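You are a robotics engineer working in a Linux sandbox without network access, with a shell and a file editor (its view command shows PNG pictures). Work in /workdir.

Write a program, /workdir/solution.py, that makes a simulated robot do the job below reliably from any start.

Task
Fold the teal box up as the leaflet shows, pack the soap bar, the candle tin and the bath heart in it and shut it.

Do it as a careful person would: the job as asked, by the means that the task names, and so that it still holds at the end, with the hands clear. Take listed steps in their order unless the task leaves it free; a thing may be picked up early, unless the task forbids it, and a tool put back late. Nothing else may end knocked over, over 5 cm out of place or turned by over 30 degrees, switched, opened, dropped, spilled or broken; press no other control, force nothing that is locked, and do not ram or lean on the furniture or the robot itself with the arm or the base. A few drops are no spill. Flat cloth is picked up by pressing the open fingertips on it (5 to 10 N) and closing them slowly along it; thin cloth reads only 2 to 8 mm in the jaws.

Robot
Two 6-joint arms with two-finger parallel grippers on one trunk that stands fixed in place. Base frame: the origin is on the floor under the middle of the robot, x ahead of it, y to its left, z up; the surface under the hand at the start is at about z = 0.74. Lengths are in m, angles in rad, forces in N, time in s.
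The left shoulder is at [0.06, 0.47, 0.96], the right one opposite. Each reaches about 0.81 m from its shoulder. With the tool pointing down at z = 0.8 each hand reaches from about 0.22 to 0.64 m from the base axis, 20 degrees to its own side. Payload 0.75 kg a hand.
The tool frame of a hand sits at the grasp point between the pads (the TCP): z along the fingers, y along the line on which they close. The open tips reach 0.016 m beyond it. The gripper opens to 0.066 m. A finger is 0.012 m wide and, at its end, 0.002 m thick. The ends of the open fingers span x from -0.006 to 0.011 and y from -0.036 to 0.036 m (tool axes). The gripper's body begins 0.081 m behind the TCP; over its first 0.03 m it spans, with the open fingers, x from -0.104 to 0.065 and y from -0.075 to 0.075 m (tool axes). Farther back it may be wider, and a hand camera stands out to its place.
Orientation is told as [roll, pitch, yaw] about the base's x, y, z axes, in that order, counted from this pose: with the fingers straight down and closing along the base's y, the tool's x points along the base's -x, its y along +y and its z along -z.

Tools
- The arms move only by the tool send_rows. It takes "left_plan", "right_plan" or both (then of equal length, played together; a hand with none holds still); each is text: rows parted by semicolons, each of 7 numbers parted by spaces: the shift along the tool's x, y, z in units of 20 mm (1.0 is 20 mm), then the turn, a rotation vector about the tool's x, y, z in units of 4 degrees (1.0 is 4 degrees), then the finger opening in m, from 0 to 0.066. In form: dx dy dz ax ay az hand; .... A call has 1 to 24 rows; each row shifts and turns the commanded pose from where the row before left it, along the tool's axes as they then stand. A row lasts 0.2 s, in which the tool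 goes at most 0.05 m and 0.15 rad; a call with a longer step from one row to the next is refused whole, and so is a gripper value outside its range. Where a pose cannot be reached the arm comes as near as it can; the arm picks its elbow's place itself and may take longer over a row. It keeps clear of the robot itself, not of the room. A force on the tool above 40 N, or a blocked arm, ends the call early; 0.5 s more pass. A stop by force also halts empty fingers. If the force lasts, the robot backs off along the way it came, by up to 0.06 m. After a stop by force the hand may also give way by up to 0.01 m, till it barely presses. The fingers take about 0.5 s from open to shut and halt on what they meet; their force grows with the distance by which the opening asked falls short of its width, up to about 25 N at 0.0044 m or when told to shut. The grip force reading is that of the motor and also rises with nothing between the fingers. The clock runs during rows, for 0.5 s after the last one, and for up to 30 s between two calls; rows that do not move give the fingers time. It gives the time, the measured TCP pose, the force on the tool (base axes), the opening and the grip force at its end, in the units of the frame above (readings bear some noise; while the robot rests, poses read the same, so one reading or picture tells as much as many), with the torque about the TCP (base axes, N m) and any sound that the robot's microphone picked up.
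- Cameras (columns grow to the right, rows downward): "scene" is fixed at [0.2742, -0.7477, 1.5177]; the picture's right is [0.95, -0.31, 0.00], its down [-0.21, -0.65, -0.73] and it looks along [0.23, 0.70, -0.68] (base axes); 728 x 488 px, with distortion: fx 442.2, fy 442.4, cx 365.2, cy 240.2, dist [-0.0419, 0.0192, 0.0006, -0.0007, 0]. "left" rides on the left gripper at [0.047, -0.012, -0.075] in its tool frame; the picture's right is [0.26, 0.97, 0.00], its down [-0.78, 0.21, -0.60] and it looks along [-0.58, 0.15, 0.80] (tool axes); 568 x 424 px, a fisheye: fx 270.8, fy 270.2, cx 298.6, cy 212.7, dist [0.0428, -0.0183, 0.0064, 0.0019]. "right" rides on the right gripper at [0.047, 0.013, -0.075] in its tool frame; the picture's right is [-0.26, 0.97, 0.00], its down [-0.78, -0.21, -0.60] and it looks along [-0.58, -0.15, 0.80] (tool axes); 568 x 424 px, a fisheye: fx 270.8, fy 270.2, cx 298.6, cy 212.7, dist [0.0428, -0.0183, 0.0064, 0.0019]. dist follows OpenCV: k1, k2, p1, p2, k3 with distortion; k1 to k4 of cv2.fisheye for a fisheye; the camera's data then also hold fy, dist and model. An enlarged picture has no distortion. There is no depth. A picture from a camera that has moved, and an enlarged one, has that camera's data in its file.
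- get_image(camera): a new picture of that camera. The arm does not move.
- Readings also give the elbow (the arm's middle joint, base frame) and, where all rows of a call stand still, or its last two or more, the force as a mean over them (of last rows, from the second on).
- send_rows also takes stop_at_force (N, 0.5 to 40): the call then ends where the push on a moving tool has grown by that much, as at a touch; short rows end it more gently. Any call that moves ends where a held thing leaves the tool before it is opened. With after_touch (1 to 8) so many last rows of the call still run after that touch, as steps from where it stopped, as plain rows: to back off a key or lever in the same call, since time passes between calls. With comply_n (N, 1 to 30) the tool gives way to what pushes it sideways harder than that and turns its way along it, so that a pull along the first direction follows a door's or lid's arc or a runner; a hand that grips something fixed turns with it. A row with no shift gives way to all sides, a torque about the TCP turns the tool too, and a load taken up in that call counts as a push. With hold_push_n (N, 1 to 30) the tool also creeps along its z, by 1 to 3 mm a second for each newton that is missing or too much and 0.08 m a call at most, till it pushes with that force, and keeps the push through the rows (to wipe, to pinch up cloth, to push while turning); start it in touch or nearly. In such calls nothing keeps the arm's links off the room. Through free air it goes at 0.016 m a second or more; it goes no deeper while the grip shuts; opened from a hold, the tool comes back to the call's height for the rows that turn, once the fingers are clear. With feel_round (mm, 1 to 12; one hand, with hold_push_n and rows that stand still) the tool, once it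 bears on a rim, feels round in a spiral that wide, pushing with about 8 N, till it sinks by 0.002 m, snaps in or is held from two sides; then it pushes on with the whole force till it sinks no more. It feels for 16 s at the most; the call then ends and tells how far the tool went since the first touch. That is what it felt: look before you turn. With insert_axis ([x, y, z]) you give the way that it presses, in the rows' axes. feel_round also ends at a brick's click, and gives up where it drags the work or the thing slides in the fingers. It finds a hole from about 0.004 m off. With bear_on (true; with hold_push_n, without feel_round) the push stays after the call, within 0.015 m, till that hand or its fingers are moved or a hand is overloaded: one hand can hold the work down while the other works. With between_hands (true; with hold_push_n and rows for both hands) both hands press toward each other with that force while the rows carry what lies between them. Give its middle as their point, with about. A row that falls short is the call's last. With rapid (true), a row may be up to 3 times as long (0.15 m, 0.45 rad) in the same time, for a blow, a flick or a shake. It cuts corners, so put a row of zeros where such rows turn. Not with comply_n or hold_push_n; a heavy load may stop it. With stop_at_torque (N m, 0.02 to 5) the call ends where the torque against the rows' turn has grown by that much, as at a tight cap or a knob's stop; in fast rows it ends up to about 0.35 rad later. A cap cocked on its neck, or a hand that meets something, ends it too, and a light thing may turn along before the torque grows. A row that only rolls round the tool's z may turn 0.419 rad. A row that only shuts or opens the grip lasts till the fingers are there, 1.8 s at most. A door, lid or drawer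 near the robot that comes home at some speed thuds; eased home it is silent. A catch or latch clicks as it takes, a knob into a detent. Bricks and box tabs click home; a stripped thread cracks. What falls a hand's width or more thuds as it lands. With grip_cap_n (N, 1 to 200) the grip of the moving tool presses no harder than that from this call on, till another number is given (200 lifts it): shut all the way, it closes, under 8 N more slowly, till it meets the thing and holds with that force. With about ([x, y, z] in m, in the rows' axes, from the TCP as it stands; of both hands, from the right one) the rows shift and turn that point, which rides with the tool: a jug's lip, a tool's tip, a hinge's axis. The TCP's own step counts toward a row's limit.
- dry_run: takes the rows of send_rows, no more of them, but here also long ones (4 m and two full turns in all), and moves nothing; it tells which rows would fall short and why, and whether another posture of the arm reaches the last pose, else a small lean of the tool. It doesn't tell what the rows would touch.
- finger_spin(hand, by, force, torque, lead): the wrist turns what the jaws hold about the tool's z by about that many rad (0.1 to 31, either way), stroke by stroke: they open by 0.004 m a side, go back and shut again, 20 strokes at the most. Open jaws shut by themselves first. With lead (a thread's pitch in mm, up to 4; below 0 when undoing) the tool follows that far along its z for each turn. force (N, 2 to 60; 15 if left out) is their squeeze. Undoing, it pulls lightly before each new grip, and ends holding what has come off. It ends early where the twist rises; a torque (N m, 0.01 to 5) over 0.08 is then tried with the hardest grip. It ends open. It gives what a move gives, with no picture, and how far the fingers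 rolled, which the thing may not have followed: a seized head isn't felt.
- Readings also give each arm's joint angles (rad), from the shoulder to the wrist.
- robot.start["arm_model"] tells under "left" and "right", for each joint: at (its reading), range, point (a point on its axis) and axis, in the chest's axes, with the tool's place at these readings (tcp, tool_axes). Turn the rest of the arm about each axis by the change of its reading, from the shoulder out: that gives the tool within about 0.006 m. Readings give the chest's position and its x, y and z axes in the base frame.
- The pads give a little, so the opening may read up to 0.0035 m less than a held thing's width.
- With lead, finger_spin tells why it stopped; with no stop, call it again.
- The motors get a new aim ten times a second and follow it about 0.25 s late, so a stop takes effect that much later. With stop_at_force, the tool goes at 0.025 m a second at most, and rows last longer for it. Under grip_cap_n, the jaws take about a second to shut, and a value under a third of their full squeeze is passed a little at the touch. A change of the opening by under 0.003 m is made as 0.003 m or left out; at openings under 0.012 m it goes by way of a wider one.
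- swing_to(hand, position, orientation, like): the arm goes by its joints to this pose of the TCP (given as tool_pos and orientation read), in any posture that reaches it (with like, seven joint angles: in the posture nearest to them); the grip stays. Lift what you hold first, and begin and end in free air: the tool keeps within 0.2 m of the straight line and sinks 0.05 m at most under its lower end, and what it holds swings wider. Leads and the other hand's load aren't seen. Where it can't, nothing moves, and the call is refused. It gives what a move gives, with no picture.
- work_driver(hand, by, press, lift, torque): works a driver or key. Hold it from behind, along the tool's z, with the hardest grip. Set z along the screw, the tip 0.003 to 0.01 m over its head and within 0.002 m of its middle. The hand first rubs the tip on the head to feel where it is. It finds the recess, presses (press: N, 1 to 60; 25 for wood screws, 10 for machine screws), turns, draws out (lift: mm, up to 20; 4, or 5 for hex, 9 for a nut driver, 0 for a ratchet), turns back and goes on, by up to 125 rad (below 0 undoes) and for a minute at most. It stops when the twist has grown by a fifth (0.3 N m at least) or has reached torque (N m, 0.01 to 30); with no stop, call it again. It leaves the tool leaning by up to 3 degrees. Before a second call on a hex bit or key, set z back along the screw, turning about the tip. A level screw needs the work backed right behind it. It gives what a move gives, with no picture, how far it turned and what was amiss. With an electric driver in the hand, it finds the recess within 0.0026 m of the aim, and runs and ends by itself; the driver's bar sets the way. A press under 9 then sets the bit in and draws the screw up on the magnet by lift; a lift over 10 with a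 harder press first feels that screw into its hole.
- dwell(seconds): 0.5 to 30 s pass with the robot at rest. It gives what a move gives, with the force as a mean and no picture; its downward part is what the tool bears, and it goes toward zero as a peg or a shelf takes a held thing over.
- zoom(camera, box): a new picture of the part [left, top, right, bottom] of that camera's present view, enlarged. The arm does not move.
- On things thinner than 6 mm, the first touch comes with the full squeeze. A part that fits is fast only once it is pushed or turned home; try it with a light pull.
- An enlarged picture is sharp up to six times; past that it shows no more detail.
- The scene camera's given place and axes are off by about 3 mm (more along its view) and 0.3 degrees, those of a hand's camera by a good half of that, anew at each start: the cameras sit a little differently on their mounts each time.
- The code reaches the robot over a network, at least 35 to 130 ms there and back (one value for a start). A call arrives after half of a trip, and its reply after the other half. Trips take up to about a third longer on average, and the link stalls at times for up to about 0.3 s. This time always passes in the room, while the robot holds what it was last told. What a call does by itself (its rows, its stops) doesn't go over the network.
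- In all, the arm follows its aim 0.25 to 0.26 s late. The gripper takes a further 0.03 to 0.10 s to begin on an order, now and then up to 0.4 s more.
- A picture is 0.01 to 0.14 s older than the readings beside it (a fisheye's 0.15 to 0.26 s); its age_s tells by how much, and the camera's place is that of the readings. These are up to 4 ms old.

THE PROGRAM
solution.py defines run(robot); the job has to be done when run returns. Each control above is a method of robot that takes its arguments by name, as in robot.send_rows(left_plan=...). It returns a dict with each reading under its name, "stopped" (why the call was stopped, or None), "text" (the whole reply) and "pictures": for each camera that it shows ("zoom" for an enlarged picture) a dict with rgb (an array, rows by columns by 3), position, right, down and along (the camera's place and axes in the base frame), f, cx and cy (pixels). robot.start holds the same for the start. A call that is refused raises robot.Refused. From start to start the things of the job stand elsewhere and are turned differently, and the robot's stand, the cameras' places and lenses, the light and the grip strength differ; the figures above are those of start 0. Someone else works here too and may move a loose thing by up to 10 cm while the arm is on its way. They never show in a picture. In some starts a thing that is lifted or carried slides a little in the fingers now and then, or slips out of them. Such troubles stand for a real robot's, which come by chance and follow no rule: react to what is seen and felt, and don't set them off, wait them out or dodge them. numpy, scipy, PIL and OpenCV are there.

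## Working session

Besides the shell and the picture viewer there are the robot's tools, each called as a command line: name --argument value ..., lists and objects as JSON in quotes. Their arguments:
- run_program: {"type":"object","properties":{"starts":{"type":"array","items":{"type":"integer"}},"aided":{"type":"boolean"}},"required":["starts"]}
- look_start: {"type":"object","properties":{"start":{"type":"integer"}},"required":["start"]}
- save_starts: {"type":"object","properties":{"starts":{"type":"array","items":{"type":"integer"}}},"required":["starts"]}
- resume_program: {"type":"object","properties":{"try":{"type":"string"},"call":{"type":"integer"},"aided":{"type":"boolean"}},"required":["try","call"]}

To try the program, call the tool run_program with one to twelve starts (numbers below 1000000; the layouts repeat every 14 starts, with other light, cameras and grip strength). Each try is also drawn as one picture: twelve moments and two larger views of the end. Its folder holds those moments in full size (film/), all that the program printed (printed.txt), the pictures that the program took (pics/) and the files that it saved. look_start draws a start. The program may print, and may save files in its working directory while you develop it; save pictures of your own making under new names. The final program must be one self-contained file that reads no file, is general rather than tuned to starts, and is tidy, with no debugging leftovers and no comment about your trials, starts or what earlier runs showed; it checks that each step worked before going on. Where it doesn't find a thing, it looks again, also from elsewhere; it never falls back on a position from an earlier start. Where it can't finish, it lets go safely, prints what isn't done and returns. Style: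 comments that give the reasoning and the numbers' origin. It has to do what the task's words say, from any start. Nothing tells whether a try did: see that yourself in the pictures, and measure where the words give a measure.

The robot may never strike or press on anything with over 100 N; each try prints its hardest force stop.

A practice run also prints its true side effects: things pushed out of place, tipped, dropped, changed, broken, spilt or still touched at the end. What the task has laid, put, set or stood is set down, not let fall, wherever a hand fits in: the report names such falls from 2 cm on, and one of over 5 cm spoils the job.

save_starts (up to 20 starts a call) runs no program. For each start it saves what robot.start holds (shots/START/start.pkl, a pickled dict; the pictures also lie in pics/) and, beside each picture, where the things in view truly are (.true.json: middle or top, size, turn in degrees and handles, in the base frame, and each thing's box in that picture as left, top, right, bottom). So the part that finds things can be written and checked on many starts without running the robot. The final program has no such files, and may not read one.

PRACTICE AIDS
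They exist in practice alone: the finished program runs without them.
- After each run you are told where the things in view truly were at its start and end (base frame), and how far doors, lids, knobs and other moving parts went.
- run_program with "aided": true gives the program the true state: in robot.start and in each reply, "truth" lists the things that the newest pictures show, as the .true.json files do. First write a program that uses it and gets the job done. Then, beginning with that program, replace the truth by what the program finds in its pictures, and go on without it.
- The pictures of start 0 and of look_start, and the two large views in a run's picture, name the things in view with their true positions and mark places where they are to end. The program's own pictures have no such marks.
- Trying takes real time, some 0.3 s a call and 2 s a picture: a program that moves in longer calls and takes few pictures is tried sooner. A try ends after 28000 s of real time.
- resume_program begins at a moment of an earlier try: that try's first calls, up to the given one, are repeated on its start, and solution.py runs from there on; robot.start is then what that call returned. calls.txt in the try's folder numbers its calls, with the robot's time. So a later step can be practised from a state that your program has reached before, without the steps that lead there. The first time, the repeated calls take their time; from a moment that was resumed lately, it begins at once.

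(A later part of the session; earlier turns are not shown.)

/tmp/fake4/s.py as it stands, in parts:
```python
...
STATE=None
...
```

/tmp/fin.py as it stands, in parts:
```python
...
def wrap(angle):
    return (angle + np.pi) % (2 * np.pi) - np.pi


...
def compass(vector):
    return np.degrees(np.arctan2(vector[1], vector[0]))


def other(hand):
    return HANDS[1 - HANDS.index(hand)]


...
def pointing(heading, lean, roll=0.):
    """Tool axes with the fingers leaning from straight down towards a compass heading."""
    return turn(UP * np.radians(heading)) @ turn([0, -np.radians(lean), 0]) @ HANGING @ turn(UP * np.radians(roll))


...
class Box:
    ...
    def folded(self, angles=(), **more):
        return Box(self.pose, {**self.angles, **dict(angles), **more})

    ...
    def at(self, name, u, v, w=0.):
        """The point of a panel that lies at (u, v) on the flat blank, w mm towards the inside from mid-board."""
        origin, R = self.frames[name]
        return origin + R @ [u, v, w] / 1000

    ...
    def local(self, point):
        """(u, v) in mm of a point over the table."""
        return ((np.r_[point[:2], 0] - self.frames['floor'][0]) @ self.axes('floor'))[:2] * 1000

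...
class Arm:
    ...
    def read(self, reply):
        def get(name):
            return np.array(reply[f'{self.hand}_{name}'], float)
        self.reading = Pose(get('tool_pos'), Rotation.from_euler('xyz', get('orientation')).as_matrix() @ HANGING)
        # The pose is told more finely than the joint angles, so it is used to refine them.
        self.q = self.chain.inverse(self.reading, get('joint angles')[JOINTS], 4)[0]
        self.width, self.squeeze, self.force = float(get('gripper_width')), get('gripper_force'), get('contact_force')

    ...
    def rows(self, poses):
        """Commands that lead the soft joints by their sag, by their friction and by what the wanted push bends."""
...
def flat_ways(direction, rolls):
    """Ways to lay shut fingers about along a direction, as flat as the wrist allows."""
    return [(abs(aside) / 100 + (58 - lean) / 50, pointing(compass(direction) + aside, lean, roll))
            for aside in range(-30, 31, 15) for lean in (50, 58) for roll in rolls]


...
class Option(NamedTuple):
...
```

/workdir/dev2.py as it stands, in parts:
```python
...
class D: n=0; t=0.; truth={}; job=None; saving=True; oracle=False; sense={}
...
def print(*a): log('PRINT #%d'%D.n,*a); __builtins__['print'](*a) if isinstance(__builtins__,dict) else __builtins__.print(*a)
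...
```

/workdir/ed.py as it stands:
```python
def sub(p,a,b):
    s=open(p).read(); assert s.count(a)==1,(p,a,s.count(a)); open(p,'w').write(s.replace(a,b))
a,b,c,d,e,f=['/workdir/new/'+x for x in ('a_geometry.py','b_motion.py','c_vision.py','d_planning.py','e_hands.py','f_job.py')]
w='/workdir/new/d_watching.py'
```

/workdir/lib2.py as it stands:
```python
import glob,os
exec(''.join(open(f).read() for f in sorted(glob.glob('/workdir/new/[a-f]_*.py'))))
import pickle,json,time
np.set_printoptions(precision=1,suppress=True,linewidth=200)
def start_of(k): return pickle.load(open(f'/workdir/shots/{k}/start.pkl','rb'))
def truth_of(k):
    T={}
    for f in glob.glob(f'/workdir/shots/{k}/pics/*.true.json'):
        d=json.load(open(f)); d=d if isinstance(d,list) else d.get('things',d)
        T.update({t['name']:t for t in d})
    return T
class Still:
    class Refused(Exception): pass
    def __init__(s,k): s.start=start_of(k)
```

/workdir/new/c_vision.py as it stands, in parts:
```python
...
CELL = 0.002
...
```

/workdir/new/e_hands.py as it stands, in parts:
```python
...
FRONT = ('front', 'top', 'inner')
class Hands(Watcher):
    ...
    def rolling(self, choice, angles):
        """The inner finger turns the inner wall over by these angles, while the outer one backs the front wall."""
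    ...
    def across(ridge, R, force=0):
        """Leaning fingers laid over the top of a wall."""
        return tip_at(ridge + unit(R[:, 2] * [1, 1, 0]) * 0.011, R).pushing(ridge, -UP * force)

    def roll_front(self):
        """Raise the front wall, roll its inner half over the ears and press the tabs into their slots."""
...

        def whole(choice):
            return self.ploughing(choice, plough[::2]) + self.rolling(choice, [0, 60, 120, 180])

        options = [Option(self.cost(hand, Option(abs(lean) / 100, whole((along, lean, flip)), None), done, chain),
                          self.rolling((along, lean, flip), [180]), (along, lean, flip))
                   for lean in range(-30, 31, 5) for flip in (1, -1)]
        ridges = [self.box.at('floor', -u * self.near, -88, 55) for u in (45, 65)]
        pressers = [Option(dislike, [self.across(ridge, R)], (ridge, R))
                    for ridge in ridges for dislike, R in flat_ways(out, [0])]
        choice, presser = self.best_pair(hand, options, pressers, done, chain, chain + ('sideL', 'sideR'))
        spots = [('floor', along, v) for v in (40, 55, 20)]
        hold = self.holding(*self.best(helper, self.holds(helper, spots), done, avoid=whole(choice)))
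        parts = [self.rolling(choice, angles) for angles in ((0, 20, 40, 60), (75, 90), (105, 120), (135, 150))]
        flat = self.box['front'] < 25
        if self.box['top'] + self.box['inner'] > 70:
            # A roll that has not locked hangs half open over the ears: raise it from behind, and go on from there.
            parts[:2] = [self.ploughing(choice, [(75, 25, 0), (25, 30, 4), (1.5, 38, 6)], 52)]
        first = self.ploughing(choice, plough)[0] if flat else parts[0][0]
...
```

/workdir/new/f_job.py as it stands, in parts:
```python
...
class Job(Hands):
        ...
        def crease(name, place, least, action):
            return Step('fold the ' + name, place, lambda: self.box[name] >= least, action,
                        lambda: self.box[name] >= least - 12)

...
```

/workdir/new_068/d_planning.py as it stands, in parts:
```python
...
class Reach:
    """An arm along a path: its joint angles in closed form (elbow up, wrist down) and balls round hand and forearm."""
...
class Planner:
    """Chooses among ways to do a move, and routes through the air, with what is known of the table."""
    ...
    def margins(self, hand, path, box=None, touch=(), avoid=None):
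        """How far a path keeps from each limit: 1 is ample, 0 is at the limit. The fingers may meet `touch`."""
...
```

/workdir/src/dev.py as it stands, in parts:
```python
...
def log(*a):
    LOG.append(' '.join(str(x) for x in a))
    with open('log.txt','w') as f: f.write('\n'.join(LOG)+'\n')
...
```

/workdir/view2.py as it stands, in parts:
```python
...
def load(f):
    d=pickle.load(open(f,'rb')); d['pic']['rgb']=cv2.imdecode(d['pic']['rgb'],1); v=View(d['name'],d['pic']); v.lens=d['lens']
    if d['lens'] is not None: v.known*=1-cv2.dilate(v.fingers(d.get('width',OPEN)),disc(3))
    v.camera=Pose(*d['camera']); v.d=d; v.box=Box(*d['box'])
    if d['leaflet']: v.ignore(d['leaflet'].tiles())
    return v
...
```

```bash
cd /workdir && sed -n 100,150p dev2.py | cut -c1-220; sed -n 88,175p new/d_planning.py
```

```text
    return B.placed(np.r_[Bt.mean(0)-turn(UP*yaw)[:2,:2]@A.mean(0),yaw]),N
def gifts_line(job,T):
    return ' '.join('%s(%.0f,%.0f)%s'%(n.split()[0],*f.point[:2]*1000,'e%.0f'%(1000*np.linalg.norm(f.point[:2]-T[n]['centre'][:2])) if n in T else '') for n,f in job.gifts.items())
@wrap_method(Job,'look')
def _(old,self):
    ex=dict(self.expected); before=self.box; n0=D.n; D.wrong=0; old(self)
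    T={k:t for k,t in D.truth.items() if t['n']>n0}; B,N=truth_of_box(self.box,T); b=self.box
    s='  look #%d %.0fs (%.0f,%.0f,%.1f) w%.3f'%(D.n,D.t,*b.pose[:2]*1000,np.degrees(b.pose[2]),D.wrong)
    if B: s+=' e(%.0f,%.0f,%.1f)'%(*(b.pose-B.pose)[:2]*1000,np.degrees(wrap(b.pose[2]-B.pose[2])))
    for n in PANELS:
        if n in ex or abs(b[n]-before[n])>6 or (B and abs(b[n]-B[n])>7 and not (self.locked and n in LOCKED)): s+=' %s %.0f'%(short(n),b[n])+('/%.0f'%B[n] if B and n in N else '')
    key={n:f.point for n,f in self.gifts.items()}
    if key.keys()!=D.sense.keys() or any(np.linalg.norm(key[n]-D.sense[n])>0.012 for n in key) or any(n in T and np.linalg.norm(key[n][:2]-T[n]['centre'][:2])>0.012 for n in key): s+=' '+gifts_line(self,T); D.sense=key
    log(s)
@wrap_method(Job,'attempt')
def _(old,self,action,*a):
    if D.saving and self.lid_hand:
        rb=self.rig.robot; self.rig.robot=None; t=self.table; self.table=(t/CELL).clip(0,255).astype(np.uint8)
        open('cp%04d.pkl'%D.n,'wb').write(zlib.compress(pickle.dumps((self,D.n)))); self.rig.robot=rb; self.table=t
    log('#%d'%D.n,self.steps()[len(self.finished)].name if self.lid_hand else '',getattr(action,'__name__','').replace('<lambda>',''),*[x if isinstance(x,str) else x*[1000,1000,57.3] for x in a if isinstance(x,(str,np.nd
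    c=time.process_time(); old(self,action,*a)
    log('   cpu %.1f'%(time.process_time()-c),f='moves.txt')
    if STOP and STOP in self.finished+[self.steps()[len(self.finished)].name]*bool(self.steps()[len(self.finished)].done()): raise SystemExit
@wrap_method(Job,'calibrate')
def _(old,self,views):
    old(self,views)
    if D.oracle: return
    for h,a in self.arms.items(): log('  ',h,'off',np.degrees(a.offset),'mount',a.mount[:3]*1000,np.degrees(a.mount[3:]),f='moves.txt')
    log('   leaflet',self.leaflet and '%.0f,%.0f,%.0f'%(*self.leaflet.foot[:2]*1000,compass(self.leaflet.axes[:,0])-90))
_adjust=adjust
def adjust(rig,s):
    b,m=_adjust(rig,s); log('   adjust',len(s),[x.support for x in s],m,f='moves.txt'); return b,m
@wrap_method(Job,'__init__')
def _(old,self,rig): old(self,rig); D.job=self
_run=run
def run(robot):
    D.now={}
    try:
        if STATE:
            job,D.n=pickle.loads(zlib.decompress(base64.b64decode(STATE))); job.rig.robot=robot; job.table=job.table.astype(np.float32)*CELL; D.job=job
            if 'patch' in globals(): patch(job)
            try: job.carry_on(); print('done')
            except Stuck as e: print('stuck',e)
        else: _run(robot)
    except SystemExit: log('stopped on purpose')
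    except Exception: log(traceback.format_exc())
    log('end #%d %.0f s'%(D.n,D.t),dict((k,v) for k,v in D.job.count.items() if v>2))
            for k, along in enumerate(places) for lean in LEANS for flip in (1, -1)]


class Option(NamedTuple):
    dislike: float
    path: list       # some poses that stand for the whole move
    choice: object


class Planner:
    """Chooses among ways to do a move, and routes through the air, with what is known of the table."""

    def __init__(self, rig):
        self.rig, self.arms = rig, rig.arms
        self.box = Box([0.4, 0, 0])
        self.leaflet = self.table = None
        self.gifts = {}       # name: Find
        self.lid_hand = self.front_hand = None
        self.near = 1         # the sign of u on the robot's side of the box
        self.stations = {}
        self.wary = 0.        # extra room for the base plate

    def assign_hands(self):
        self.lid_hand = 'left' if self.box.axes('floor')[1, 1] > 0 else 'right'
        self.front_hand, self.near = other(self.lid_hand), -SIGN[self.lid_hand]
        self.stations = {x: self.choose_station(x) for x in (DRAWN_IN, PUSHED_OUT)}

    def on_table(self, points):
        """How far points lie inside the table's edges."""
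        return sample(self.table, ((points - GRID[0, 0]) / CELL)[..., 1::-1])

    def from_leaflet(self, points):
        return self.leaflet.distance(points) if self.leaflet else np.ones(points.shape[:-1])

    def from_gifts(self, points, leave_out=()):
        nearest = np.ones(points.shape[:-1])
        for name in self.gifts.keys() - set(leave_out):
            offset, gift = points - self.gifts[name].point, GIFTS[name]
            beyond = np.linalg.norm(offset[..., :2], axis=-1) - gift.radius, offset[..., 2] - gift.height
            nearest = np.minimum(nearest, np.hypot(*np.maximum(beyond, 0)))
        return nearest

    # ------------------------------------------------------------ room on the table

    def choose_station(self, x):
        """The pose nearest to x, square to the robot, with the blank clear of the leaflet and well on the table."""
        square = self.box.pose[2] + wrap((0 if self.lid_hand == 'left' else np.pi) - self.box.pose[2])
        # When the box is pushed out, its far side wall is up, with the ears splayed outward.
        far = 'RL'[self.near > 0]
        raised = {'side' + far: 90, 'front ear' + far: -40, 'back ear' + far: -40}
        shape = Box([0, 0, 0], raised if x > DRAWN_IN else {})

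        def cost(change):
            box = shape.placed([x + change[0], change[1] - 0.015 * SIGN[self.lid_hand], square + np.radians(change[2])])
            supported = self.on_table(np.array([box.at('floor', 60 * self.near, v) for v in (-60, 60)])).min()
            cramped = PUSHED_OUT - box.at('floor', 0, 60)[0] if x > DRAWN_IN else 0
            return (np.square(np.divide(change, (0.015, 0.03, 6))).sum() + 300 * max(0, 0.02 - supported, cramped)
                    + 500 * max(0, 0.02 - self.from_leaflet(box.corners()).min())), box.pose

        changes = itertools.product(np.arange(-0.05, 0.051, 0.005), (-0.02, 0, 0.02), range(-9, 10, 3))
        return min(map(cost, changes), key=lambda x: x[0])[1]

    def in_the_way(self, name, point, boxes, spare=0.):
        """Whether a gift lies where the blank or the hands need room, with the box at these places and at its last."""
        last = self.box.placed(self.stations[PUSHED_OUT])
        for box, (half, low, high) in [*itertools.product([*boxes, last], WORK_AREA), (last, BEHIND_LID)]:
            u, v = box.local(point)
            if np.hypot(max(0, abs(u) - half), max(0, low - v, v - high)) / 1000 < GIFTS[name].radius + 0.025 + spare:
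                return True
        return False

    def is_free(self, name, spot, room):
        """Whether a gift can stand at a spot with so much room to the other gifts, the box and the table's edge."""
        room += GIFTS[name].radius
        return min(self.from_gifts(spot, (name,)), self.box.distance(spot), self.on_table(spot),
                   self.from_leaflet(spot), spot[0] - STAND[0]) > room

    # ------------------------------------------------------------ choosing among poses

    def margins(self, hand, path, box=None, touch=(), avoid=None):
        """How far a path keeps from each limit: 1 is ample, 0 is at the limit. The fingers may meet `touch`."""
        arm, wide, box = Reach(hand, path), Reach(hand, [pose.opened(OPEN) for pose in path]), box or self.box
        q = np.degrees(arm.q)
        lying = [name for name in PANELS if box.axes(name)[2, 2] > 0.95]
        margins = {
            'stretched arm': (0.600 - arm.stretch.max()) / 0.025,
            'straight wrist': (q[:, 4].min() - 12) / 14,
            'bent wrist': (121 - q[:, 4].max()) / 10,
```

```bash
cd /workdir && sed -n 175,235p new/d_planning.py; cat > t19.py <<'EOF'
from view2 import *
import zlib,re
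class Done(Exception): pass
def cp(f):
    job,n=pickle.loads(zlib.decompress(open(f,'rb').read())); job.table=job.table.astype(np.float32)*CELL; return job
if __name__=='__main__':
  old=Planner.best_pair
  def bp(self,hand,options,helpers,box=None,touch=(),helper_touch=()):
    a,b=old(self,hand,options,helpers,box,touch,helper_touch)
    A=[x for x in options if x.choice is a][0]; B=[x for x in helpers if x.choice is b][0]
    R=b[1]; out=self.box.crease('front')[1]
    m=self.margins(other(hand),B.path,box,helper_touch,A.path)
    print('lean %.0f aside %.0f'%(np.degrees(np.arccos(-R[2,2])),np.degrees(wrap(np.radians(compass(R[:,2])-compass(out))))),a,self.box.local(b[0]).round(),np.degrees(Reach(other(hand),B.path).q[0]).round(),' '.join('%s=%.2f'%x for x in m.items() if x[1]<0.6))
    raise Done
  Planner.best_pair=bp
  for d in sys.argv[1:]:
    d=glob.glob('runs/06[389]_start'+d)[0]; L=open(d+'/log.txt').read().split('\n')
    i=[k for k,l in enumerate(L) if 'plan roll_front' in l][0]; n=int(L[i-1][1:].split()[0])
    print(d[-3:],n,end=' ')
    try: cp(d+'/cp%04d.pkl'%n).roll_front()
    except Done: pass
EOF
python3 t19.py 101 109 115 137 105 107 113 114
```

```text
            'bent wrist': (121 - q[:, 4].max()) / 10,
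            'rolled wrist': (170 - np.abs(q[:, [3, 5]]).max()) / 20,
            'wrist flip': (150 - np.abs(np.diff(q, axis=0)).max(initial=0)) / 60,
            'shoulder': (67 - q[:, 1].max()) / 8,
            'table': (arm.gap(from_table, BULK).min() - 0.003) / 0.015,
            # The robot's own guard against touching itself reckons with open fingers.
            'stand': (wide.gap(from_stand).min() - 0.015 - self.wary) / 0.016,
            'leaflet': (arm.gap(self.from_leaflet).min() - 0.005) / 0.02,
            'gifts': (arm.gap(lambda x: self.from_gifts(x, touch)).min() + 0.002) / 0.008,
            'box': (arm.gap(box.distance, BULK).min() - 0.003) / 0.015,
            'box at fingers': (arm.gap(lambda x: box.distance(x, [*lying, *touch]), FINGERS).min() + 0.001) / 0.008}
        if avoid:
            margins['other arm'] = (arm.gap_to_arm(Reach(other(hand), avoid)) - 0.012) / 0.025
        return margins

    def cost(self, hand, option, *limits, **named):
        return option.dislike + sum(map(worry, self.margins(hand, option.path, *limits, **named).values()))

    def best(self, hand, options, *limits, **named):
        return min(options, key=lambda option: self.cost(hand, option, *limits, **named)).choice

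    def best_pair(self, hand, options, helpers, box=None, touch=(), helper_touch=()):
        """A choice for one hand and one for the other that keep clear of each other."""
        lists = []
        for who, candidates, may_touch in ((hand, options, touch), (other(hand), helpers, helper_touch)):
            ranked = sorted(((self.cost(who, x, box, may_touch), x) for x in candidates), key=lambda x: x[0])
            lists.append([(cost, Reach(who, option.path), option.choice) for cost, option in ranked[:60]])
        a, b = min(itertools.product(*lists),
                   key=lambda x: x[0][0] + x[1][0] + worry((x[0][1].gap_to_arm(x[1][1]) - 0.012) / 0.025))
        return a[2], b[2]

    # ------------------------------------------------------------ through the air

    def home(self, hand):
        """High over the box's end, with the camera looking along the box between the open fingers."""
        over_lid = self.box.axes('floor')[1, 1] * SIGN[hand] > 0
        y, z = (0.21, 1.0) if not over_lid else (0.28, 1.0) if self.box['back'] < 20 else (0.38, 1.05)
        return Pose(np.array([0.36, y * SIGN[hand], z]), pointing(-97 * SIGN[hand], 5), OPEN)

    def joint_line(self, start, goal):
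        """Poses for both hands from one pair to another, straight in joint space."""
        q = {hand: Reach(hand, [start[hand], goal[hand]]).q for hand in HANDS}
        parts = np.linspace(0, 1, int(max(np.abs(b - a).max() for a, b in q.values()) / 0.09) + 2)[1:-1]
        return {hand: [(goal[hand] if np.allclose(a, b) else self.arms[hand].chain.pose(a + (b - a) * part))
                       .opened(start[hand].gap + (goal[hand].gap - start[hand].gap) * part) for part in parts]
                + [goal[hand]] for hand, (a, b) in q.items()}

    def room(self, paths, moving, held):
        """At each step: the room between the hands, and from each moving hand to all else."""
        left, right = arms = [Reach(hand, paths[hand], held * (hand in moving)) for hand in HANDS]
        between = np.linalg.norm(left.centres[:, :, None] - right.centres[:, None], axis=-1)
        rooms = [(between - left.radii[:, None] - right.radii).min((1, 2)) - 0.012]
        for hand, arm in zip(HANDS, arms):
            if hand in moving:
                rooms += [arm.gap(from_stand) - 0.008, arm.gap(self.from_leaflet) - 0.008, arm.gap(from_table),
                          arm.gap(self.from_gifts), arm.gap(self.box.distance)]
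        return np.array(rooms).T

    def detours(self, now, end, moving):
        """Lists of stops on the way from one pair of poses to another, the simplest first."""
        yield []
101 230 lean 58 aside 0 (-45, -20, 1) [ 65. -88.] [ 46.  61.  57.  73.  38. -96.] box=0.54 other arm=0.04
109 275 lean 58 aside 0 (-45, -20, 1) [ 65. -88.] [ 45.  60.  58.  73.  40. -97.] box=0.41 other arm=0.04
115 210 lean 58 aside 0 (-45, -20, 1) [ 65. -88.] [ 46.  59.  60.  75.  38. -98.] box=0.59 other arm=0.04
137 252 lean 58 aside 0 (-45, -20, 1) [ 65. -88.] [ 47.  60.  59.  74.  37. -97.] box=0.48 other arm=0.04
105 220 lean 58 aside 0 (45, 20, -1) [-65. -88.] [ 46.  60.  60.  75.  37. -97.] box=0.40 other arm=0.04
107 258 lean 58 aside 0 (45, 20, -1) [-65. -88.] [ 45.  63.  52.  70.  39. -92.] shoulder=0.47 box=0.46 other arm=0.04
113 224 lean 58 aside 0 (45, 20, -1) [-65. -88.] [ 46.  63.  52.  70.  41. -93.] shoulder=0.47 box=0.53 other arm=0.04
114 245 lean 58 aside 0 (45, 20, -1) [-65. -88.] [ 46.  61.  57.  73.  39. -96.] box=0.41 other arm=0.04
```

```bash
cd /workdir && python3 - <<'EOF'
from ed import *
sub(e,"""        pressers = [Option(dislike, [self.across(ridge, R)], (ridge, R))
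                    for ridge in ridges for dislike, R in flat_ways(out, [0])]
""","""        # The wall's top slopes by 19 degrees and has to be pressed on its inner edge. A finger flares most to the
        # side, so that it lies flat enough for this when it is rolled a little.
        pressers = [Option(dislike, [self.across(ridge, R)], (ridge, R))
                    for ridge in ridges for dislike, R in flat_ways(out, (30, -30))]
""")
s=open('t19.py').read().replace("self.box.local(b[0]).round(),","self.box.local(b[0]).round(),'%.2f'%R[2,1],"); open('t19.py','w').write(s)
EOF
python3 t19.py 101 115 137 105 107 117 118
```

```text
101 230 lean 58 aside -15 (-45, -20, 1) [ 45. -88.] -0.42 [ 45.  67.  45.  65.  54. -65.] shoulder=0.05 other arm=0.12
115 210 lean 58 aside -15 (-45, -20, 1) [ 45. -88.] -0.42 [ 45.  65.  49.  67.  54. -67.] shoulder=0.28 other arm=0.12
137 252 lean 58 aside -15 (-45, -20, 1) [ 45. -88.] -0.42 [ 46.  66.  47.  66.  53. -66.] shoulder=0.14 other arm=0.12
105 220 lean 58 aside 15 (45, 20, -1) [-45. -88.] 0.42 [ 44.  65.  48.  66.  53. -66.] shoulder=0.23 other arm=0.12
107 258 lean 58 aside 0 (45, 25, -1) [-65. -88.] 0.42 [ 45.  64.  51.  69.  39. -61.] shoulder=0.43 other arm=0.02
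117 272 lean 58 aside 15 (45, 20, -1) [-45. -88.] 0.42 [ 42.  65.  49.  65.  61. -71.] shoulder=0.29 other arm=0.12
118 228 lean 58 aside 15 (45, 20, -1) [-45. -88.] 0.42 [ 44.  67.  45.  65.  56. -66.] shoulder=0.05 other arm=0.12
```

```bash
cd /workdir && cat > t20.py <<'EOF'
from t19 import *
for f in ('runs/069_start137/cp0252.pkl','runs/068_start107/cp0258.pkl'):
    j=cp(f); hand,helper=j.front_hand,j.lid_hand; out=j.box.crease('front')[1]; along=45*j.near
    done, chain = j.box.folded(dict.fromkeys(FRONT, 90)), FRONT + ('front earL', 'front earR','sideL','sideR')
    A=j.rolling((along,20*j.near,-j.near),[180]); rows=[]
    for lean,roll,aside,u in itertools.product((50,54,58),(-60,-45,-30,30,45,60),(-15,-8,0,8,15),(45,55,65)):
        if 90-lean-np.degrees(np.arctan((10*np.cos(np.radians(roll))+25*np.sin(np.radians(abs(roll))))/44))>8: continue
        R=pointing(compass(out)+aside,lean,roll); m=j.margins(helper,[j.across(j.box.at('floor',-u*j.near,-88,55),R)],done,chain,A)
        rows.append((sum(map(worry,m.values())),lean,roll,aside,u,' '.join('%s=%.2f'%x for x in m.items() if x[1]<0.7)))
    for r in sorted(rows)[:6]: print('%.2f'%r[0],*r[1:])
    print()
EOF
python3 t20.py; grep -n -A4 "^def worry" new/d_planning.py
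```

```text
1.27 58 -60 -8 65 shoulder=0.22 other arm=0.24
1.27 58 -30 -8 65 shoulder=0.26 other arm=0.15
1.42 58 -45 -8 65 shoulder=0.24 other arm=0.08
1.52 58 -30 -15 45 shoulder=0.14 other arm=0.12
1.54 54 -60 -8 65 shoulder=0.22 other arm=0.05
6.28 58 -30 -8 55 shoulder=0.50 other arm=-0.01

6.75 58 30 8 45 shoulder=0.30 other arm=-0.12
6.82 58 30 0 65 shoulder=0.43 other arm=-0.22
6.92 58 30 0 55 shoulder=0.65 other arm=-0.34
6.95 58 30 0 45 other arm=-0.39
6.97 58 45 0 65 shoulder=0.41 other arm=-0.27
6.99 58 30 8 55 shoulder=0.04 other arm=-0.01

67:def worry(margin):
68-    """0 with a margin of 1 or more; it grows as the margin shrinks, and leaps where the limit is passed."""
69-    return max(0, 1 - margin) ** 2 + 5 * (margin < 0)
70-
71-
```

```bash
cd /workdir && cat build2.py && python3 - <<'EOF'
from ed import *
sub('dev2.py',"job,D.n=pickle.loads(zlib.decompress(base64.b64decode(STATE)));","job,D.n=min((pickle.loads(zlib.decompress(base64.b64decode(x))) for x in STATE),key=lambda x: sum(np.abs(a.reading.p-robot.start[h+'_tool_pos']).sum() for h,a in x[0].arms.items()));")
EOF
```

```text
"""build2.py [final] [cp=FILE] [stop=STEP] [extra=FILE]"""
import sys,base64,glob
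a=dict(x.split('=') if '=' in x else (x,1) for x in sys.argv[1:])
s='\n\n'.join(open(f).read().strip('\n')+'\n' for f in sorted(glob.glob('/workdir/new/[a-f]_*.py')))
if 'final' not in a:
    s+=open('/workdir/dev2.py').read()+'STATE=%r\nSTOP=%r\n'%(base64.b64encode(open(a['cp'],'rb').read()) if 'cp' in a else None,a.get('stop'))
    if 'extra' in a: s+=open(a['extra']).read()
compile(s,'solution.py','exec'); open(a.get('out','/workdir/solution.py'),'w').write(s)
```

```bash
cd /workdir && python3 - <<'EOF'
from ed import *
sub('build2.py',"base64.b64encode(open(a['cp'],'rb').read()) if","[base64.b64encode(open(x,'rb').read()) for x in a['cp'].split(',')] if")
EOF
python3 build2.py cp=runs/069_start137/cp0252.pkl,runs/069_start115/cp0210.pkl,runs/069_start118/cp0228.pkl "stop=roll the front wall"; ls -la solution.py
```

```text
-rw-r--r-- 1 agent agent 211176 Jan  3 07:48 solution.py
```

resume_program --try "069_start137" --call 252 --aided true

```text
start 137: the program ran to its end; ended at 598 s after 27 calls; force stops 0; side effects: none; picture: runs/071_start137/film.png
truly, at the start (base frame, m): teal box middle [0.44, -0.056, 0.741], turned -7.0 degrees; soap bar middle [0.328, 0.366, 0.752], turned -107.0 degrees; teal box inside top [0.441, -0.054, 0.743], turned -7.0 degrees; candle tin middle [0.587, -0.309, 0.753], turned 100.0 degrees; bath heart middle [0.482, 0.382, 0.751], turned 118.0 degrees; teal box left lid wing middle [0.369, 0.188, 0.741], turned to 0.0 degrees (shut 90.0, open 0.0); teal box lid middle [0.469, 0.171, 0.741], turned to 0.0 degrees (shut 90.0, open 0.0); teal box left back ear middle [0.344, 0.074, 0.741], turned to 0.0 degrees (shut 90.0, open 0.0); teal box lid flap middle [0.483, 0.278, 0.741], turned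 to 0.0 degrees (shut 90.0, open 0.0); teal box back wall middle [0.455, 0.06, 0.741], turned to -0.0 degrees (shut 90.0, open 0.0); teal box left side middle [0.329, -0.042, 0.741], turned to 0.0 degrees (shut 90.0, open 0.0); teal box left front ear middle [0.314, -0.159, 0.741], turned to -0.0 degrees (shut 90.0, open 0.0); teal box front wall middle [0.426, -0.172, 0.741], turned to -0.0 degrees (shut 90.0, open 0.0); teal box right lid wing middle [0.571, 0.162, 0.741], turned to 0.0 degrees (shut 90.0, open 0.0); teal box wall top middle [0.422, -0.201, 0.741], turned to -0.0 degrees (shut 90.0, open 0.0); teal box inner wall middle [0.418, -0.229, 0.741], turned to 0.0 degrees (shut 90.0, open 0.0)
truly, at the end (base frame, m): teal box middle [0.377, -0.02, 0.742], turned 0.0 degrees; soap bar middle [0.331, 0.567, 0.752], turned -107.0 degrees; teal box inside top [0.377, -0.018, 0.743], turned 0.0 degrees; candle tin middle [0.587, -0.309, 0.753], turned 100.0 degrees; bath heart middle [0.448, 0.603, 0.751], turned 117.0 degrees; teal box wall top middle [0.376, -0.108, 0.793], turned to 80.1 degrees (shut 90.0, open 0.0); teal box front wall middle [0.376, -0.111, 0.767], turned to 89.5 degrees (shut 90.0, open 0.0); teal box inner wall middle [0.376, -0.104, 0.769], turned to 98.9 degrees (shut 90.0, open 0.0); teal box lid flap middle [0.379, 0.317, 0.742], turned to 0.3 degrees (shut 90.0, open 0.0); teal box lid middle [0.378, 0.21, 0.741], turned to 0.0 degrees (shut 90.0, open 0.0); teal box left lid wing middle [0.276, 0.214, 0.742], turned to 0.1 degrees (shut 90.0, open 0.0); teal box right lid wing middle [0.48, 0.212, 0.742], turned to 0.1 degrees (shut 90.0, open 0.0); teal box left side middle [0.291, -0.019, 0.767], turned to 90.8 degrees (shut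 90.0, open 0.0); teal box back wall middle [0.377, 0.098, 0.741], turned to -0.0 degrees (shut 90.0, open 0.0); teal box right side middle [0.463, -0.02, 0.767], turned to 90.5 degrees (shut 90.0, open 0.0); teal box left back ear middle [0.32, 0.068, 0.767], turned to 92.4 degrees (shut 90.0, open 0.0)
truly, parts that move: teal box left lid wing turns from 90 (shut) to 0 (open) degrees: 0 at the start, 0 to 0.1 on the way, 0.1 at the end; teal box lid turns from 90 (shut) to 0 (open) degrees: 0 at the start, 0 to 0 on the way, 0 at the end; teal box left back ear turns from 90 (shut) to 0 (open) degrees: 0 at the start, 0 to 92.4 on the way, 92.4 at the end; teal box lid flap turns from 90 (shut) to 0 (open) degrees: 0 at the start, 0 to 0.3 on the way, 0.3 at the end; teal box back wall turns from 90 (shut) to 0 (open) degrees: -0 at the start, -0.3 to -0 on the way, -0 at the end; teal box left side turns from 90 (shut) to 0 (open) degrees: 0 at the start, 0 to 90.9 on the way, 90.8 at the end; teal box left front ear turns from 90 (shut) to 0 (open) degrees: -0 at the start, -0 to 95.8 on the way, 89.6 at the end; teal box front wall turns from 90 (shut) to 0 (open) degrees: -0 at the start, -0 to 90.7 on the way, 89.5 at the end
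```

resume_program --try "069_start115" --call 210 --aided true

```text
start 115: the program ran to its end; ended at 674 s after 94 calls; force stops 1, the hardest at 45 N; side effects: none; picture: runs/072_start115/film.png
truly, at the start (base frame, m): teal box middle [0.386, -0.167, 0.741], turned 14.0 degrees; soap bar middle [0.598, 0.287, 0.752], turned -10.0 degrees; teal box inside top [0.385, -0.166, 0.743], turned 14.0 degrees; candle tin middle [0.446, -0.468, 0.753], turned 71.0 degrees; bath heart middle [0.282, 0.26, 0.751], turned 35.0 degrees; teal box front wall middle [0.415, -0.281, 0.741], turned to -0.0 degrees (shut 90.0, open 0.0); teal box wall top middle [0.422, -0.309, 0.741], turned to -0.0 degrees (shut 90.0, open 0.0); teal box inner wall middle [0.429, -0.336, 0.741], turned to 0.0 degrees (shut 90.0, open 0.0); teal box left front ear middle [0.306, -0.309, 0.741], turned to -0.0 degrees (shut 90.0, open 0.0); teal box lid middle [0.329, 0.055, 0.741], turned to 0.0 degrees (shut 90.0, open 0.0); teal box left lid wing middle [0.229, 0.033, 0.741], turned to 0.0 degrees (shut 90.0, open 0.0); teal box left side middle [0.277, -0.195, 0.741], turned to 0.0 degrees (shut 90.0, open 0.0); teal box lid flap middle [0.302, 0.159, 0.741], turned to 0.0 degrees (shut 90.0, open 0.0); teal box right front ear middle [0.523, -0.253, 0.741], turned to -0.0 degrees (shut 90.0, open 0.0); teal box right side middle [0.494, -0.139, 0.741], turned to 0.0 degrees (shut 90.0, open 0.0); teal box back wall middle [0.357, -0.054, 0.741], turned to -0.0 degrees (shut 90.0, open 0.0)
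truly, at the end (base frame, m): teal box middle [0.382, -0.003, 0.742], turned 1.0 degrees; soap bar middle [0.598, 0.287, 0.752], turned -10.0 degrees; teal box inside top [0.382, -0.001, 0.743], turned 1.0 degrees; candle tin middle [0.446, -0.468, 0.753], turned 71.0 degrees; bath heart middle [0.548, 0.394, 0.751], turned 34.0 degrees; teal box wall top middle [0.383, -0.091, 0.793], turned to 75.4 degrees (shut 90.0, open 0.0); teal box lid flap middle [0.375, 0.334, 0.742], turned to 0.1 degrees (shut 90.0, open 0.0); teal box front wall middle [0.384, -0.095, 0.767], turned to 89.6 degrees (shut 90.0, open 0.0); teal box inner wall middle [0.383, -0.088, 0.769], turned to 103.6 degrees (shut 90.0, open 0.0); teal box lid middle [0.377, 0.226, 0.741], turned to 0.0 degrees (shut 90.0, open 0.0); teal box left lid wing middle [0.276, 0.228, 0.748], turned to 18.4 degrees (shut 90.0, open 0.0); teal box right lid wing middle [0.479, 0.232, 0.742], turned to 0.1 degrees (shut 90.0, open 0.0); teal box back wall middle [0.379, 0.114, 0.742], turned to -0.0 degrees (shut 90.0, open 0.0); teal box left back ear middle [0.321, 0.083, 0.768], turned to 91.4 degrees (shut 90.0, open 0.0); teal box right back ear middle [0.438, 0.086, 0.768], turned to 90.1 degrees (shut 90.0, open 0.0); teal box left side middle [0.295, -0.005, 0.767], turned to 88.8 degrees (shut 90.0, open 0.0)
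truly, parts that move: teal box front wall turns from 90 (shut) to 0 (open) degrees: -0 at the start, -0.1 to 91.1 on the way, 89.6 at the end; teal box wall top turns from 90 (shut) to 0 (open) degrees: -0 at the start, -0.3 to 79.7 on the way, 75.4 at the end; teal box inner wall turns from 90 (shut) to 0 (open) degrees: 0 at the start, 0 to 120.2 on the way, 103.6 at the end; teal box left front ear turns from 90 (shut) to 0 (open) degrees: -0 at the start, -71.6 to 172 on the way, 89.6 at the end; teal box lid turns from 90 (shut) to 0 (open) degrees: 0 at the start, -0.1 to 0.1 on the way, 0 at the end; teal box left lid wing turns from 90 (shut) to 0 (open) degrees: 0 at the start, 0 to 43.8 on the way, 18.4 at the end; teal box left side turns from 90 (shut) to 0 (open) degrees: 0 at the start, 0 to 158.8 on the way, 88.8 at the end; teal box lid flap turns from 90 (shut) to 0 (open) degrees: 0 at the start, 0 to 0.1 on the way, 0.1 at the end
```

```bash
cd /workdir && for d in 071 072; do ./M $d 0 999 150 | grep -E "pinch|seat_tabs|heard|look|stop"; echo; done
```

```text
 #262 stop: stopped in row 6 (right hand): the held thing left the tool; the commanded pose is now the measured one
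#265 pinch:1723 | r [-43 -77 9] e[2 2 1] F[-1 -3 6] w 27.7 q3 front 90 top 98 inner 59
#266 pinch:1723 | r [-42 -88 10] e[2 0 2] F[-1 2 1] w 8.4 q22 front 90 top 71 inner 109
#270 seat_tabs:1738 | l [41 -99 62] e[-2 0 -2] F[-4 5 2] w 0.0 q20 front 90 top 71 inner 109
#271 seat_tabs:1744 | l [41 -101 57] e[-1 -2 1] F[0 -2 16] w 0.0 q20 front 90 top 72 inner 108
 #272 heard: click, click
#272 pinch:1723 | r [-40 -89 9] e[4 -1 0] F[-1 -2 0] w 13.3 q0 front 90 top 80 inner 99
#274 seat_tabs:1748 | r [-41 -102 11] e[4 -1 -1] F[1 2 -2] w 66.1 q0 front 90 top 80 inner 99
== look #279 598s (371,-17,-0.1) w0.000 e(-5,2,0.3) front 91/90 top 77/80 inner 90/99 feL 98/90 candle(584,-305)e5 soap(324,567)e7 bath(437,601)e11
== stopped on purpose

 #221 stop: stopped in row 6 (right hand): the held thing left the tool; the commanded pose is now the measured one
#223 pinch:1723 | r [-44 -79 7] e[1 1 -1] F[-2 -3 4] w 25.9 q3 front 89 top 55 inner 106
#224 pinch:1723 | r [-43 -87 5] e[2 1 -4] F[3 9 -7] w 8.5 q25 front 90 top 59 inner 120
#228 seat_tabs:1738 | l [39 -99 63] e[-3 0 -1] F[-4 4 1] w 0.0 q19 front 90 top 60 inner 120
#229 seat_tabs:1744 | l [42 -102 60] e[0 -3 3] F[-2 1 20] w 0.0 q18 front 90 top 61 inner 119
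#230 pinch:1723 | r [-44 -89 8] e[1 -1 -1] F[0 -1 -2] w 13.7 q0 front 90 top 70 inner 107
#231 seat_tabs:1744 | l [43 -102 59] e[1 -2 3] F[-1 1 2] w 0.0 q19 front 90 top 65 inner 110
#232 pinch:1723 | r [-44 -88 9] e[0 1 0] F[3 4 -2] w 13.7 q1 front 90 top 64 inner 110
#233 seat_tabs:1744 | l [44 -101 59] e[1 -1 2] F[2 -4 14] w 0.0 q19 front 90 top 69 inner 107
#234 pinch:1723 | r [-45 -89 9] e[0 -1 0] F[2 1 0] w 8.1 q24 front 90 top 72 inner 108
#235 seat_tabs:1744 | l [44 -100 59] e[1 0 2] F[2 -5 22] w 0.0 q19 front 90 top 72 inner 109
#236 pinch:1723 | r [-45 -86 10] e[0 2 1] F[-3 -4 0] w 13.3 q0 front 90 top 78 inner 101
#237 seat_tabs:1744 | l [43 -100 60] e[1 0 3] F[3 -2 0] w 0.0 q19 front 90 top 75 inner 104
#238 pinch:1723 | r [-44 -88 9] e[1 0 1] F[0 1 0] w 13.3 q0 front 90 top 75 inner 104
#239 seat_tabs:1744 | l [44 -99 58] e[2 0 1] F[1 0 30] w 0.0 q19 front 90 top 79 inner 100
#240 pinch:1723 | r [-44 -88 9] e[1 0 1] F[-2 -1 7] w 8.1 q25 front 90 top 80 inner 101
#241 seat_tabs:1744 | l [44 -99 58] e[2 0 1] F[0 1 23] w 0.0 q20 front 90 top 80 inner 101
#242 pinch:1723 | r [-43 -87 11] e[2 1 2] F[-1 -2 1] w 13.3 q0 front 90 top 79 inner 100
#243 seat_tabs:1744 | l [44 -100 58] e[2 0 1] F[-2 3 5] w 0.0 q19 front 90 top 79 inner 100
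#244 pinch:1723 | r [-44 -88 10] e[1 0 1] F[0 0 1] w 13.3 q0 front 90 top 79 inner 100
#245 seat_tabs:1744 | l [43 -99 58] e[1 0 1] F[1 -1 18] w 0.0 q18 front 90 top 79 inner 100
#246 pinch:1723 | r [-44 -88 10] e[1 0 1] F[-1 -2 1] w 8.1 q25 front 90 top 79 inner 101
#248 seat_tabs:1748 | r [-44 -101 11] e[1 0 -1] F[2 3 -1] w 65.9 q0 front 90 top 77 inner 102
== look #253 567s (375,-4,0.3) w0.000 e(-3,-2,-0.2) front 91/90 top 89/77 inner 89/102 soap(597,284)e3 candle(445,-471)e3 bath(545,392)e4
#262 pinch:1723 | r [-46 -79 7] e[-2 0 -1] F[-3 -5 4] w 28.1 q1 front 90 top 71 inner 108
#263 pinch:1723 | r [-44 -87 6] e[1 1 -2] F[2 5 0] w 8.5 q24 front 90 top 71 inner 109
#267 seat_tabs:1738 | l [39 -98 63] e[-3 1 -2] F[-4 5 1] w 0.0 q19 front 90 top 71 inner 109
#268 seat_tabs:1744 | l [42 -101 59] e[0 -3 2] F[-3 3 19] w 0.0 q18 front 90 top 71 inner 109
#269 pinch:1723 | r [-44 -90 7] e[1 -1 -2] F[0 2 -2] w 13.3 q0 front 90 top 80 inner 99
#270 seat_tabs:1744 | l [42 -102 58] e[0 -3 1] F[-1 0 3] w 0.0 q19 front 90 top 79 inner 100
#271 pinch:1723 | r [-43 -87 10] e[2 1 1] F[0 -1 -2] w 13.3 q0 front 90 top 78 inner 101
#272 seat_tabs:1744 | l [43 -100 57] e[1 -2 1] F[2 -4 14] w 0.0 q18 front 90 top 78 inner 101
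#273 pinch:1723 | r [-43 -86 10] e[2 2 1] F[4 5 0] w 8.5 q25 front 90 top 78 inner 102
#274 seat_tabs:1744 | l [44 -99 58] e[1 -1 2] F[2 -3 24] w 0.0 q18 front 90 top 78 inner 102
#275 pinch:1723 | r [-43 -85 11] e[2 3 2] F[-2 -2 3] w 13.3 q0 front 90 top 78 inner 101
#276 seat_tabs:1744 | l [43 -99 58] e[1 0 2] F[0 1 0] w 0.0 q19 front 90 top 77 inner 102
#277 pinch:1723 | r [-44 -88 9] e[1 0 1] F[0 1 1] w 13.3 q0 front 90 top 77 inner 102
#278 seat_tabs:1744 | l [44 -98 58] e[2 0 1] F[0 -2 25] w 0.0 q18 front 90 top 79 inner 100
#279 pinch:1723 | r [-44 -88 9] e[1 0 1] F[1 0 3] w 8.1 q25 front 90 top 79 inner 102
#280 seat_tabs:1744 | l [44 -98 58] e[2 0 1] F[2 -2 17] w 0.0 q18 front 90 top 79 inner 102
#281 pinch:1723 | r [-43 -85 11] e[2 3 2] F[-2 -3 2] w 13.7 q2 front 90 top 78 inner 101
#282 seat_tabs:1744 | l [44 -100 59] e[2 -1 3] F[0 -1 0] w 0.0 q18 front 90 top 77 inner 102
#283 pinch:1723 | r [-44 -88 9] e[0 0 0] F[2 2 -1] w 13.3 q0 front 90 top 77 inner 102
#284 seat_tabs:1744 | l [44 -98 58] e[2 0 1] F[-1 1 19] w 0.0 q18 front 90 top 78 inner 101
#285 pinch:1723 | r [-45 -88 9] e[0 0 0] F[2 3 1] w 8.1 q24 front 90 top 79 inner 102
#287 seat_tabs:1748 | r [-44 -100 11] e[1 0 -1] F[1 4 -2] w 65.9 q0 front 90 top 77 inner 102
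== look #292 654s (379,-3,1.3) w0.000 e(-1,-2,0.1) front 90/90 top 82/77 inner 87/102
== look #304 674s (380,-6,1.1) w0.000 e(-1,-3,-0.0) wL 17/18
== stopped on purpose
```

```bash
cd /workdir && for f in runs/0[456]*/moves.txt; do grep -m1 -B1 -A2 "heard: click" $f | grep -o "F \[[^]]*\] w [0-9.]*\|top [0-9]* inner [0-9]*" | tr '\n' ' ' | sed 's/  */ /g; s/inner/i/g' | grep top | sed "s|^|${f:5:12} |"; done | tail -24; echo; grep -h -o "wall top middle[^;]*;" runs/05*/*.txt 2>/dev/null | head -3
```

```text
052_start3/m F [-3 1 18] w 8.2 top 70 i 110 F [0 2 6] w 9.0 top 80 i 100 F [-2 3 3] w 9.0 top 80 i 100 
052_start8/m F [ 2 -3 14] w 8.4 top 72 i 108 F [ 0 -2 6] w 8.8 top 80 i 100 F [ 0 0 -3] w 8.8 top 80 i 100 
053_start0/m F [-3 -4 10] w 0.0 top 80 i 99 F [-2 -2 20] w 0.0 top 80 i 99 F [ 0 0 -1] w 0.0 top 81 i 98 
053_start1/m F [ 0 -5 -2] w 8.9 top 80 i 100 F [-1 0 -2] w 0.0 top 80 i 100 F [ 1 -1 -1] w 40.1 top 80 i 99 
053_start2/m F [-2 -3 9] w 0.0 top 80 i 99 F [-3 -3 18] w 0.0 top 80 i 99 F [-1 -1 -2] w 0.0 top 81 i 98 
053_start6/m F [-5 -6 11] w 0.0 top 79 i 100 F [-4 -5 20] w 0.0 top 80 i 99 F [ 0 0 -3] w 0.0 top 81 i 98 
054_start7/m F [-3 -5 19] w 0.0 top 74 i 107 F [-1 1 -2] w 12.4 top 80 i 99 F [-1 -1 -2] w 0.0 top 81 i 98 
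060_start0/m F [-1 -2 17] w 0.0 top 72 i 108 F [-1 3 1] w 12.2 top 80 i 99 F [ 0 0 -2] w 0.0 top 81 i 98 
060_start10/ F [-1 -2 16] w 0.0 top 80 i 100 F [2 0 0] w 8.6 top 81 i 100 F [ 0 0 -3] w 0.0 top 80 i 100 
060_start11/ F [-7 8 18] w 0.0 top 75 i 106 F [-1 -1 0] w 12.5 top 80 i 99 F [ 0 0 -2] w 0.0 top 80 i 99 
060_start12/ F [ 2 -2 -1] w 12.2 top 78 i 101 F [-2 -2 26] w 0.0 top 80 i 99 F [-1 1 -1] w 12.3 top 80 i 99 
060_start9/m F [-2 -3 17] w 0.0 top 72 i 108 F [0 1 1] w 12.5 top 80 i 99 F [ 0 -1 -2] w 0.0 top 81 i 98 
061_start15/ F [-3 -1 17] w 0.0 top 71 i 109 F [ 2 -3 -2] w 12.9 top 80 i 99 F [ 0 0 -2] w 0.0 top 80 i 99 
061_start19/ F [-2 -1 16] w 0.0 top 80 i 99 F [-1 4 4] w 8.4 top 81 i 99 F [ 0 0 -2] w 0.0 top 81 i 99 
061_start20/ F [-2 -3 17] w 0.0 top 80 i 99 F [ 2 -2 1] w 8.0 top 81 i 99 F [ 1 0 -1] w 0.0 top 81 i 100 
061_start21/ F [-3 -3 18] w 0.0 top 80 i 99 F [-1 3 0] w 8.3 top 81 i 99 F [ 0 1 -2] w 0.0 top 81 i 100 
061_start27/ F [-2 -1 17] w 0.0 top 80 i 99 F [ 2 -2 0] w 8.3 top 81 i 100 F [ 0 0 -2] w 0.0 top 80 i 100 
062_start17/ F [-3 2 16] w 0.0 top 71 i 109 F [-1 -2 0] w 12.5 top 80 i 99 F [ 0 1 -3] w 0.0 top 80 i 99 
062_start20/ F [-3 -6 18] w 0.0 top 80 i 99 F [-1 4 6] w 8.4 top 81 i 99 F [ 1 -1 -2] w 0.0 top 81 i 100 
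062_start30/ F [-2 -2 17] w 0.0 top 80 i 99 F [ 2 -2 0] w 8.4 top 81 i 100 F [ 0 0 -2] w 0.0 top 81 i 100 
062_start32/ F [-2 -4 17] w 0.0 top 80 i 100 F [0 2 0] w 12.5 top 80 i 99 F [ 1 1 -2] w 0.0 top 80 i 99 
062_start36/ F [-1 5 0] w 12.5 top 80 i 99 F [-2 -3 17] w 0.0 top 80 i 99 F [1 1 2] w 8.4 top 81 i 99 
```

```bash
cd /workdir && python3 - <<'EOF'
from view2 import *
for r in ('061_start15','062_start30','062_start17'):
    last=None
    for f in sorted(glob.glob('runs/%s/v*.pkl'%r)):
        d=pickle.load(open(f,'rb')); T={t['name']:t for t in d['truth'] or []}
        t=T.get('teal box wall top'); i=T.get('teal box inner wall')
        if t and i and (last is None or abs(t['now']-last)>0.7): last=t['now']; print(f[-12:-4],d['by'][:8],t['now'],i['now'],end=' | ')
    print()
print(t,i,T.get('teal box front wall'))
print(truth_of(0)['teal box inner wall'],truth_of(0)['teal box wall top'])
EOF
./S 061_start15 | tail -9 | cut -c1-60
```

```text
/v0002_s _:2228 -0.0 0.0 | /v0274_l look:187 80.1 98.9 | /v0385_l look:187 94.2 85.0 | 
/v0003_s _:2268 -0.0 0.0 | /v0252_l look:190 80.2 98.9 | /v0364_l look:190 94.6 84.5 | 
/v0003_s _:2268 -0.0 0.0 | /v0282_l look:190 80.5 98.6 | /v0410_l look:190 93.9 85.3 | 
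{'name': 'teal box wall top', 'centre': [0.372, -0.136, 0.792], 'moves': 'turns', 'axis': [-1.0, -0.03, 0.0], 'pivot': [0.373, -0.139, 0.792], 'now': 94.0, 'shut_open': [90.0, 0.0]} {'name': 'teal box inner wall', 'centre': [0.372, -0.132, 0.767], 'handles': [[0.372, -0.132, 0.75]], 'moves': 'turns', 'axis': [-1.0, -0.03, 0.0], 'pivot': [0.372, -0.133, 0.792], 'now': 85.2, 'shut_open': [90.0, 0.0]} {'name': 'teal box front wall', 'centre': [0.373, -0.139, 0.767], 'moves': 'turns', 'axis': [-1.0, -0.03, 0.0], 'pivot': [0.372, -0.139, 0.741], 'now': 89.5, 'shut_open': [90.0, 0.0]}
{'name': 'teal box inner wall', 'centre': [0.544, 0.209, 0.741], 'handles': [[0.55, 0.226, 0.741]], 'moves': 'turns', 'axis': [0.94, -0.34, 0.0], 'pivot': [0.535, 0.186, 0.741], 'now': 0.0, 'shut_open': [90.0, 0.0], 'box': [249, 135, 326, 229]} {'name': 'teal box wall top', 'centre': [0.534, 0.183, 0.741], 'moves': 'turns', 'axis': [0.94, -0.34, 0.0], 'pivot': [0.533, 0.179, 0.741], 'now': -0.0, 'shut_open': [90.0, 0.0], 'box': [246, 134, 297, 219]}
#350 flap ¦ (381,46,-183.8) e(3,5,0.8) flap 72/78
#361 raise back wall back ¦ (377,45,-183.7) e(1,1,0.6) back 
#374 raise back wall back ¦ (377,53,-184.0) e(5,4,0.1) back 
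#386 pack soap bar ¦ (373,51,-182.9) e(1,2,1.2) candle(550,-
#406 pack candle tin ¦ (373,49,-183.5) e(1,0,0.7) bath(437,4
#426 pack bath heart ¦ (372,51,-183.0) e(-0,3,1.1) flap 68/7
#444 pack bath heart ¦ plan carry:1694 l gifts=-0.70 ¦ plan 
#454 pack bath heart ¦ plan carry:1694 l gifts=-0.93 box_at_
#473 shut lid shut ¦ (372,50,-182.8) e(1,-0,0.7) back 91 lid
```

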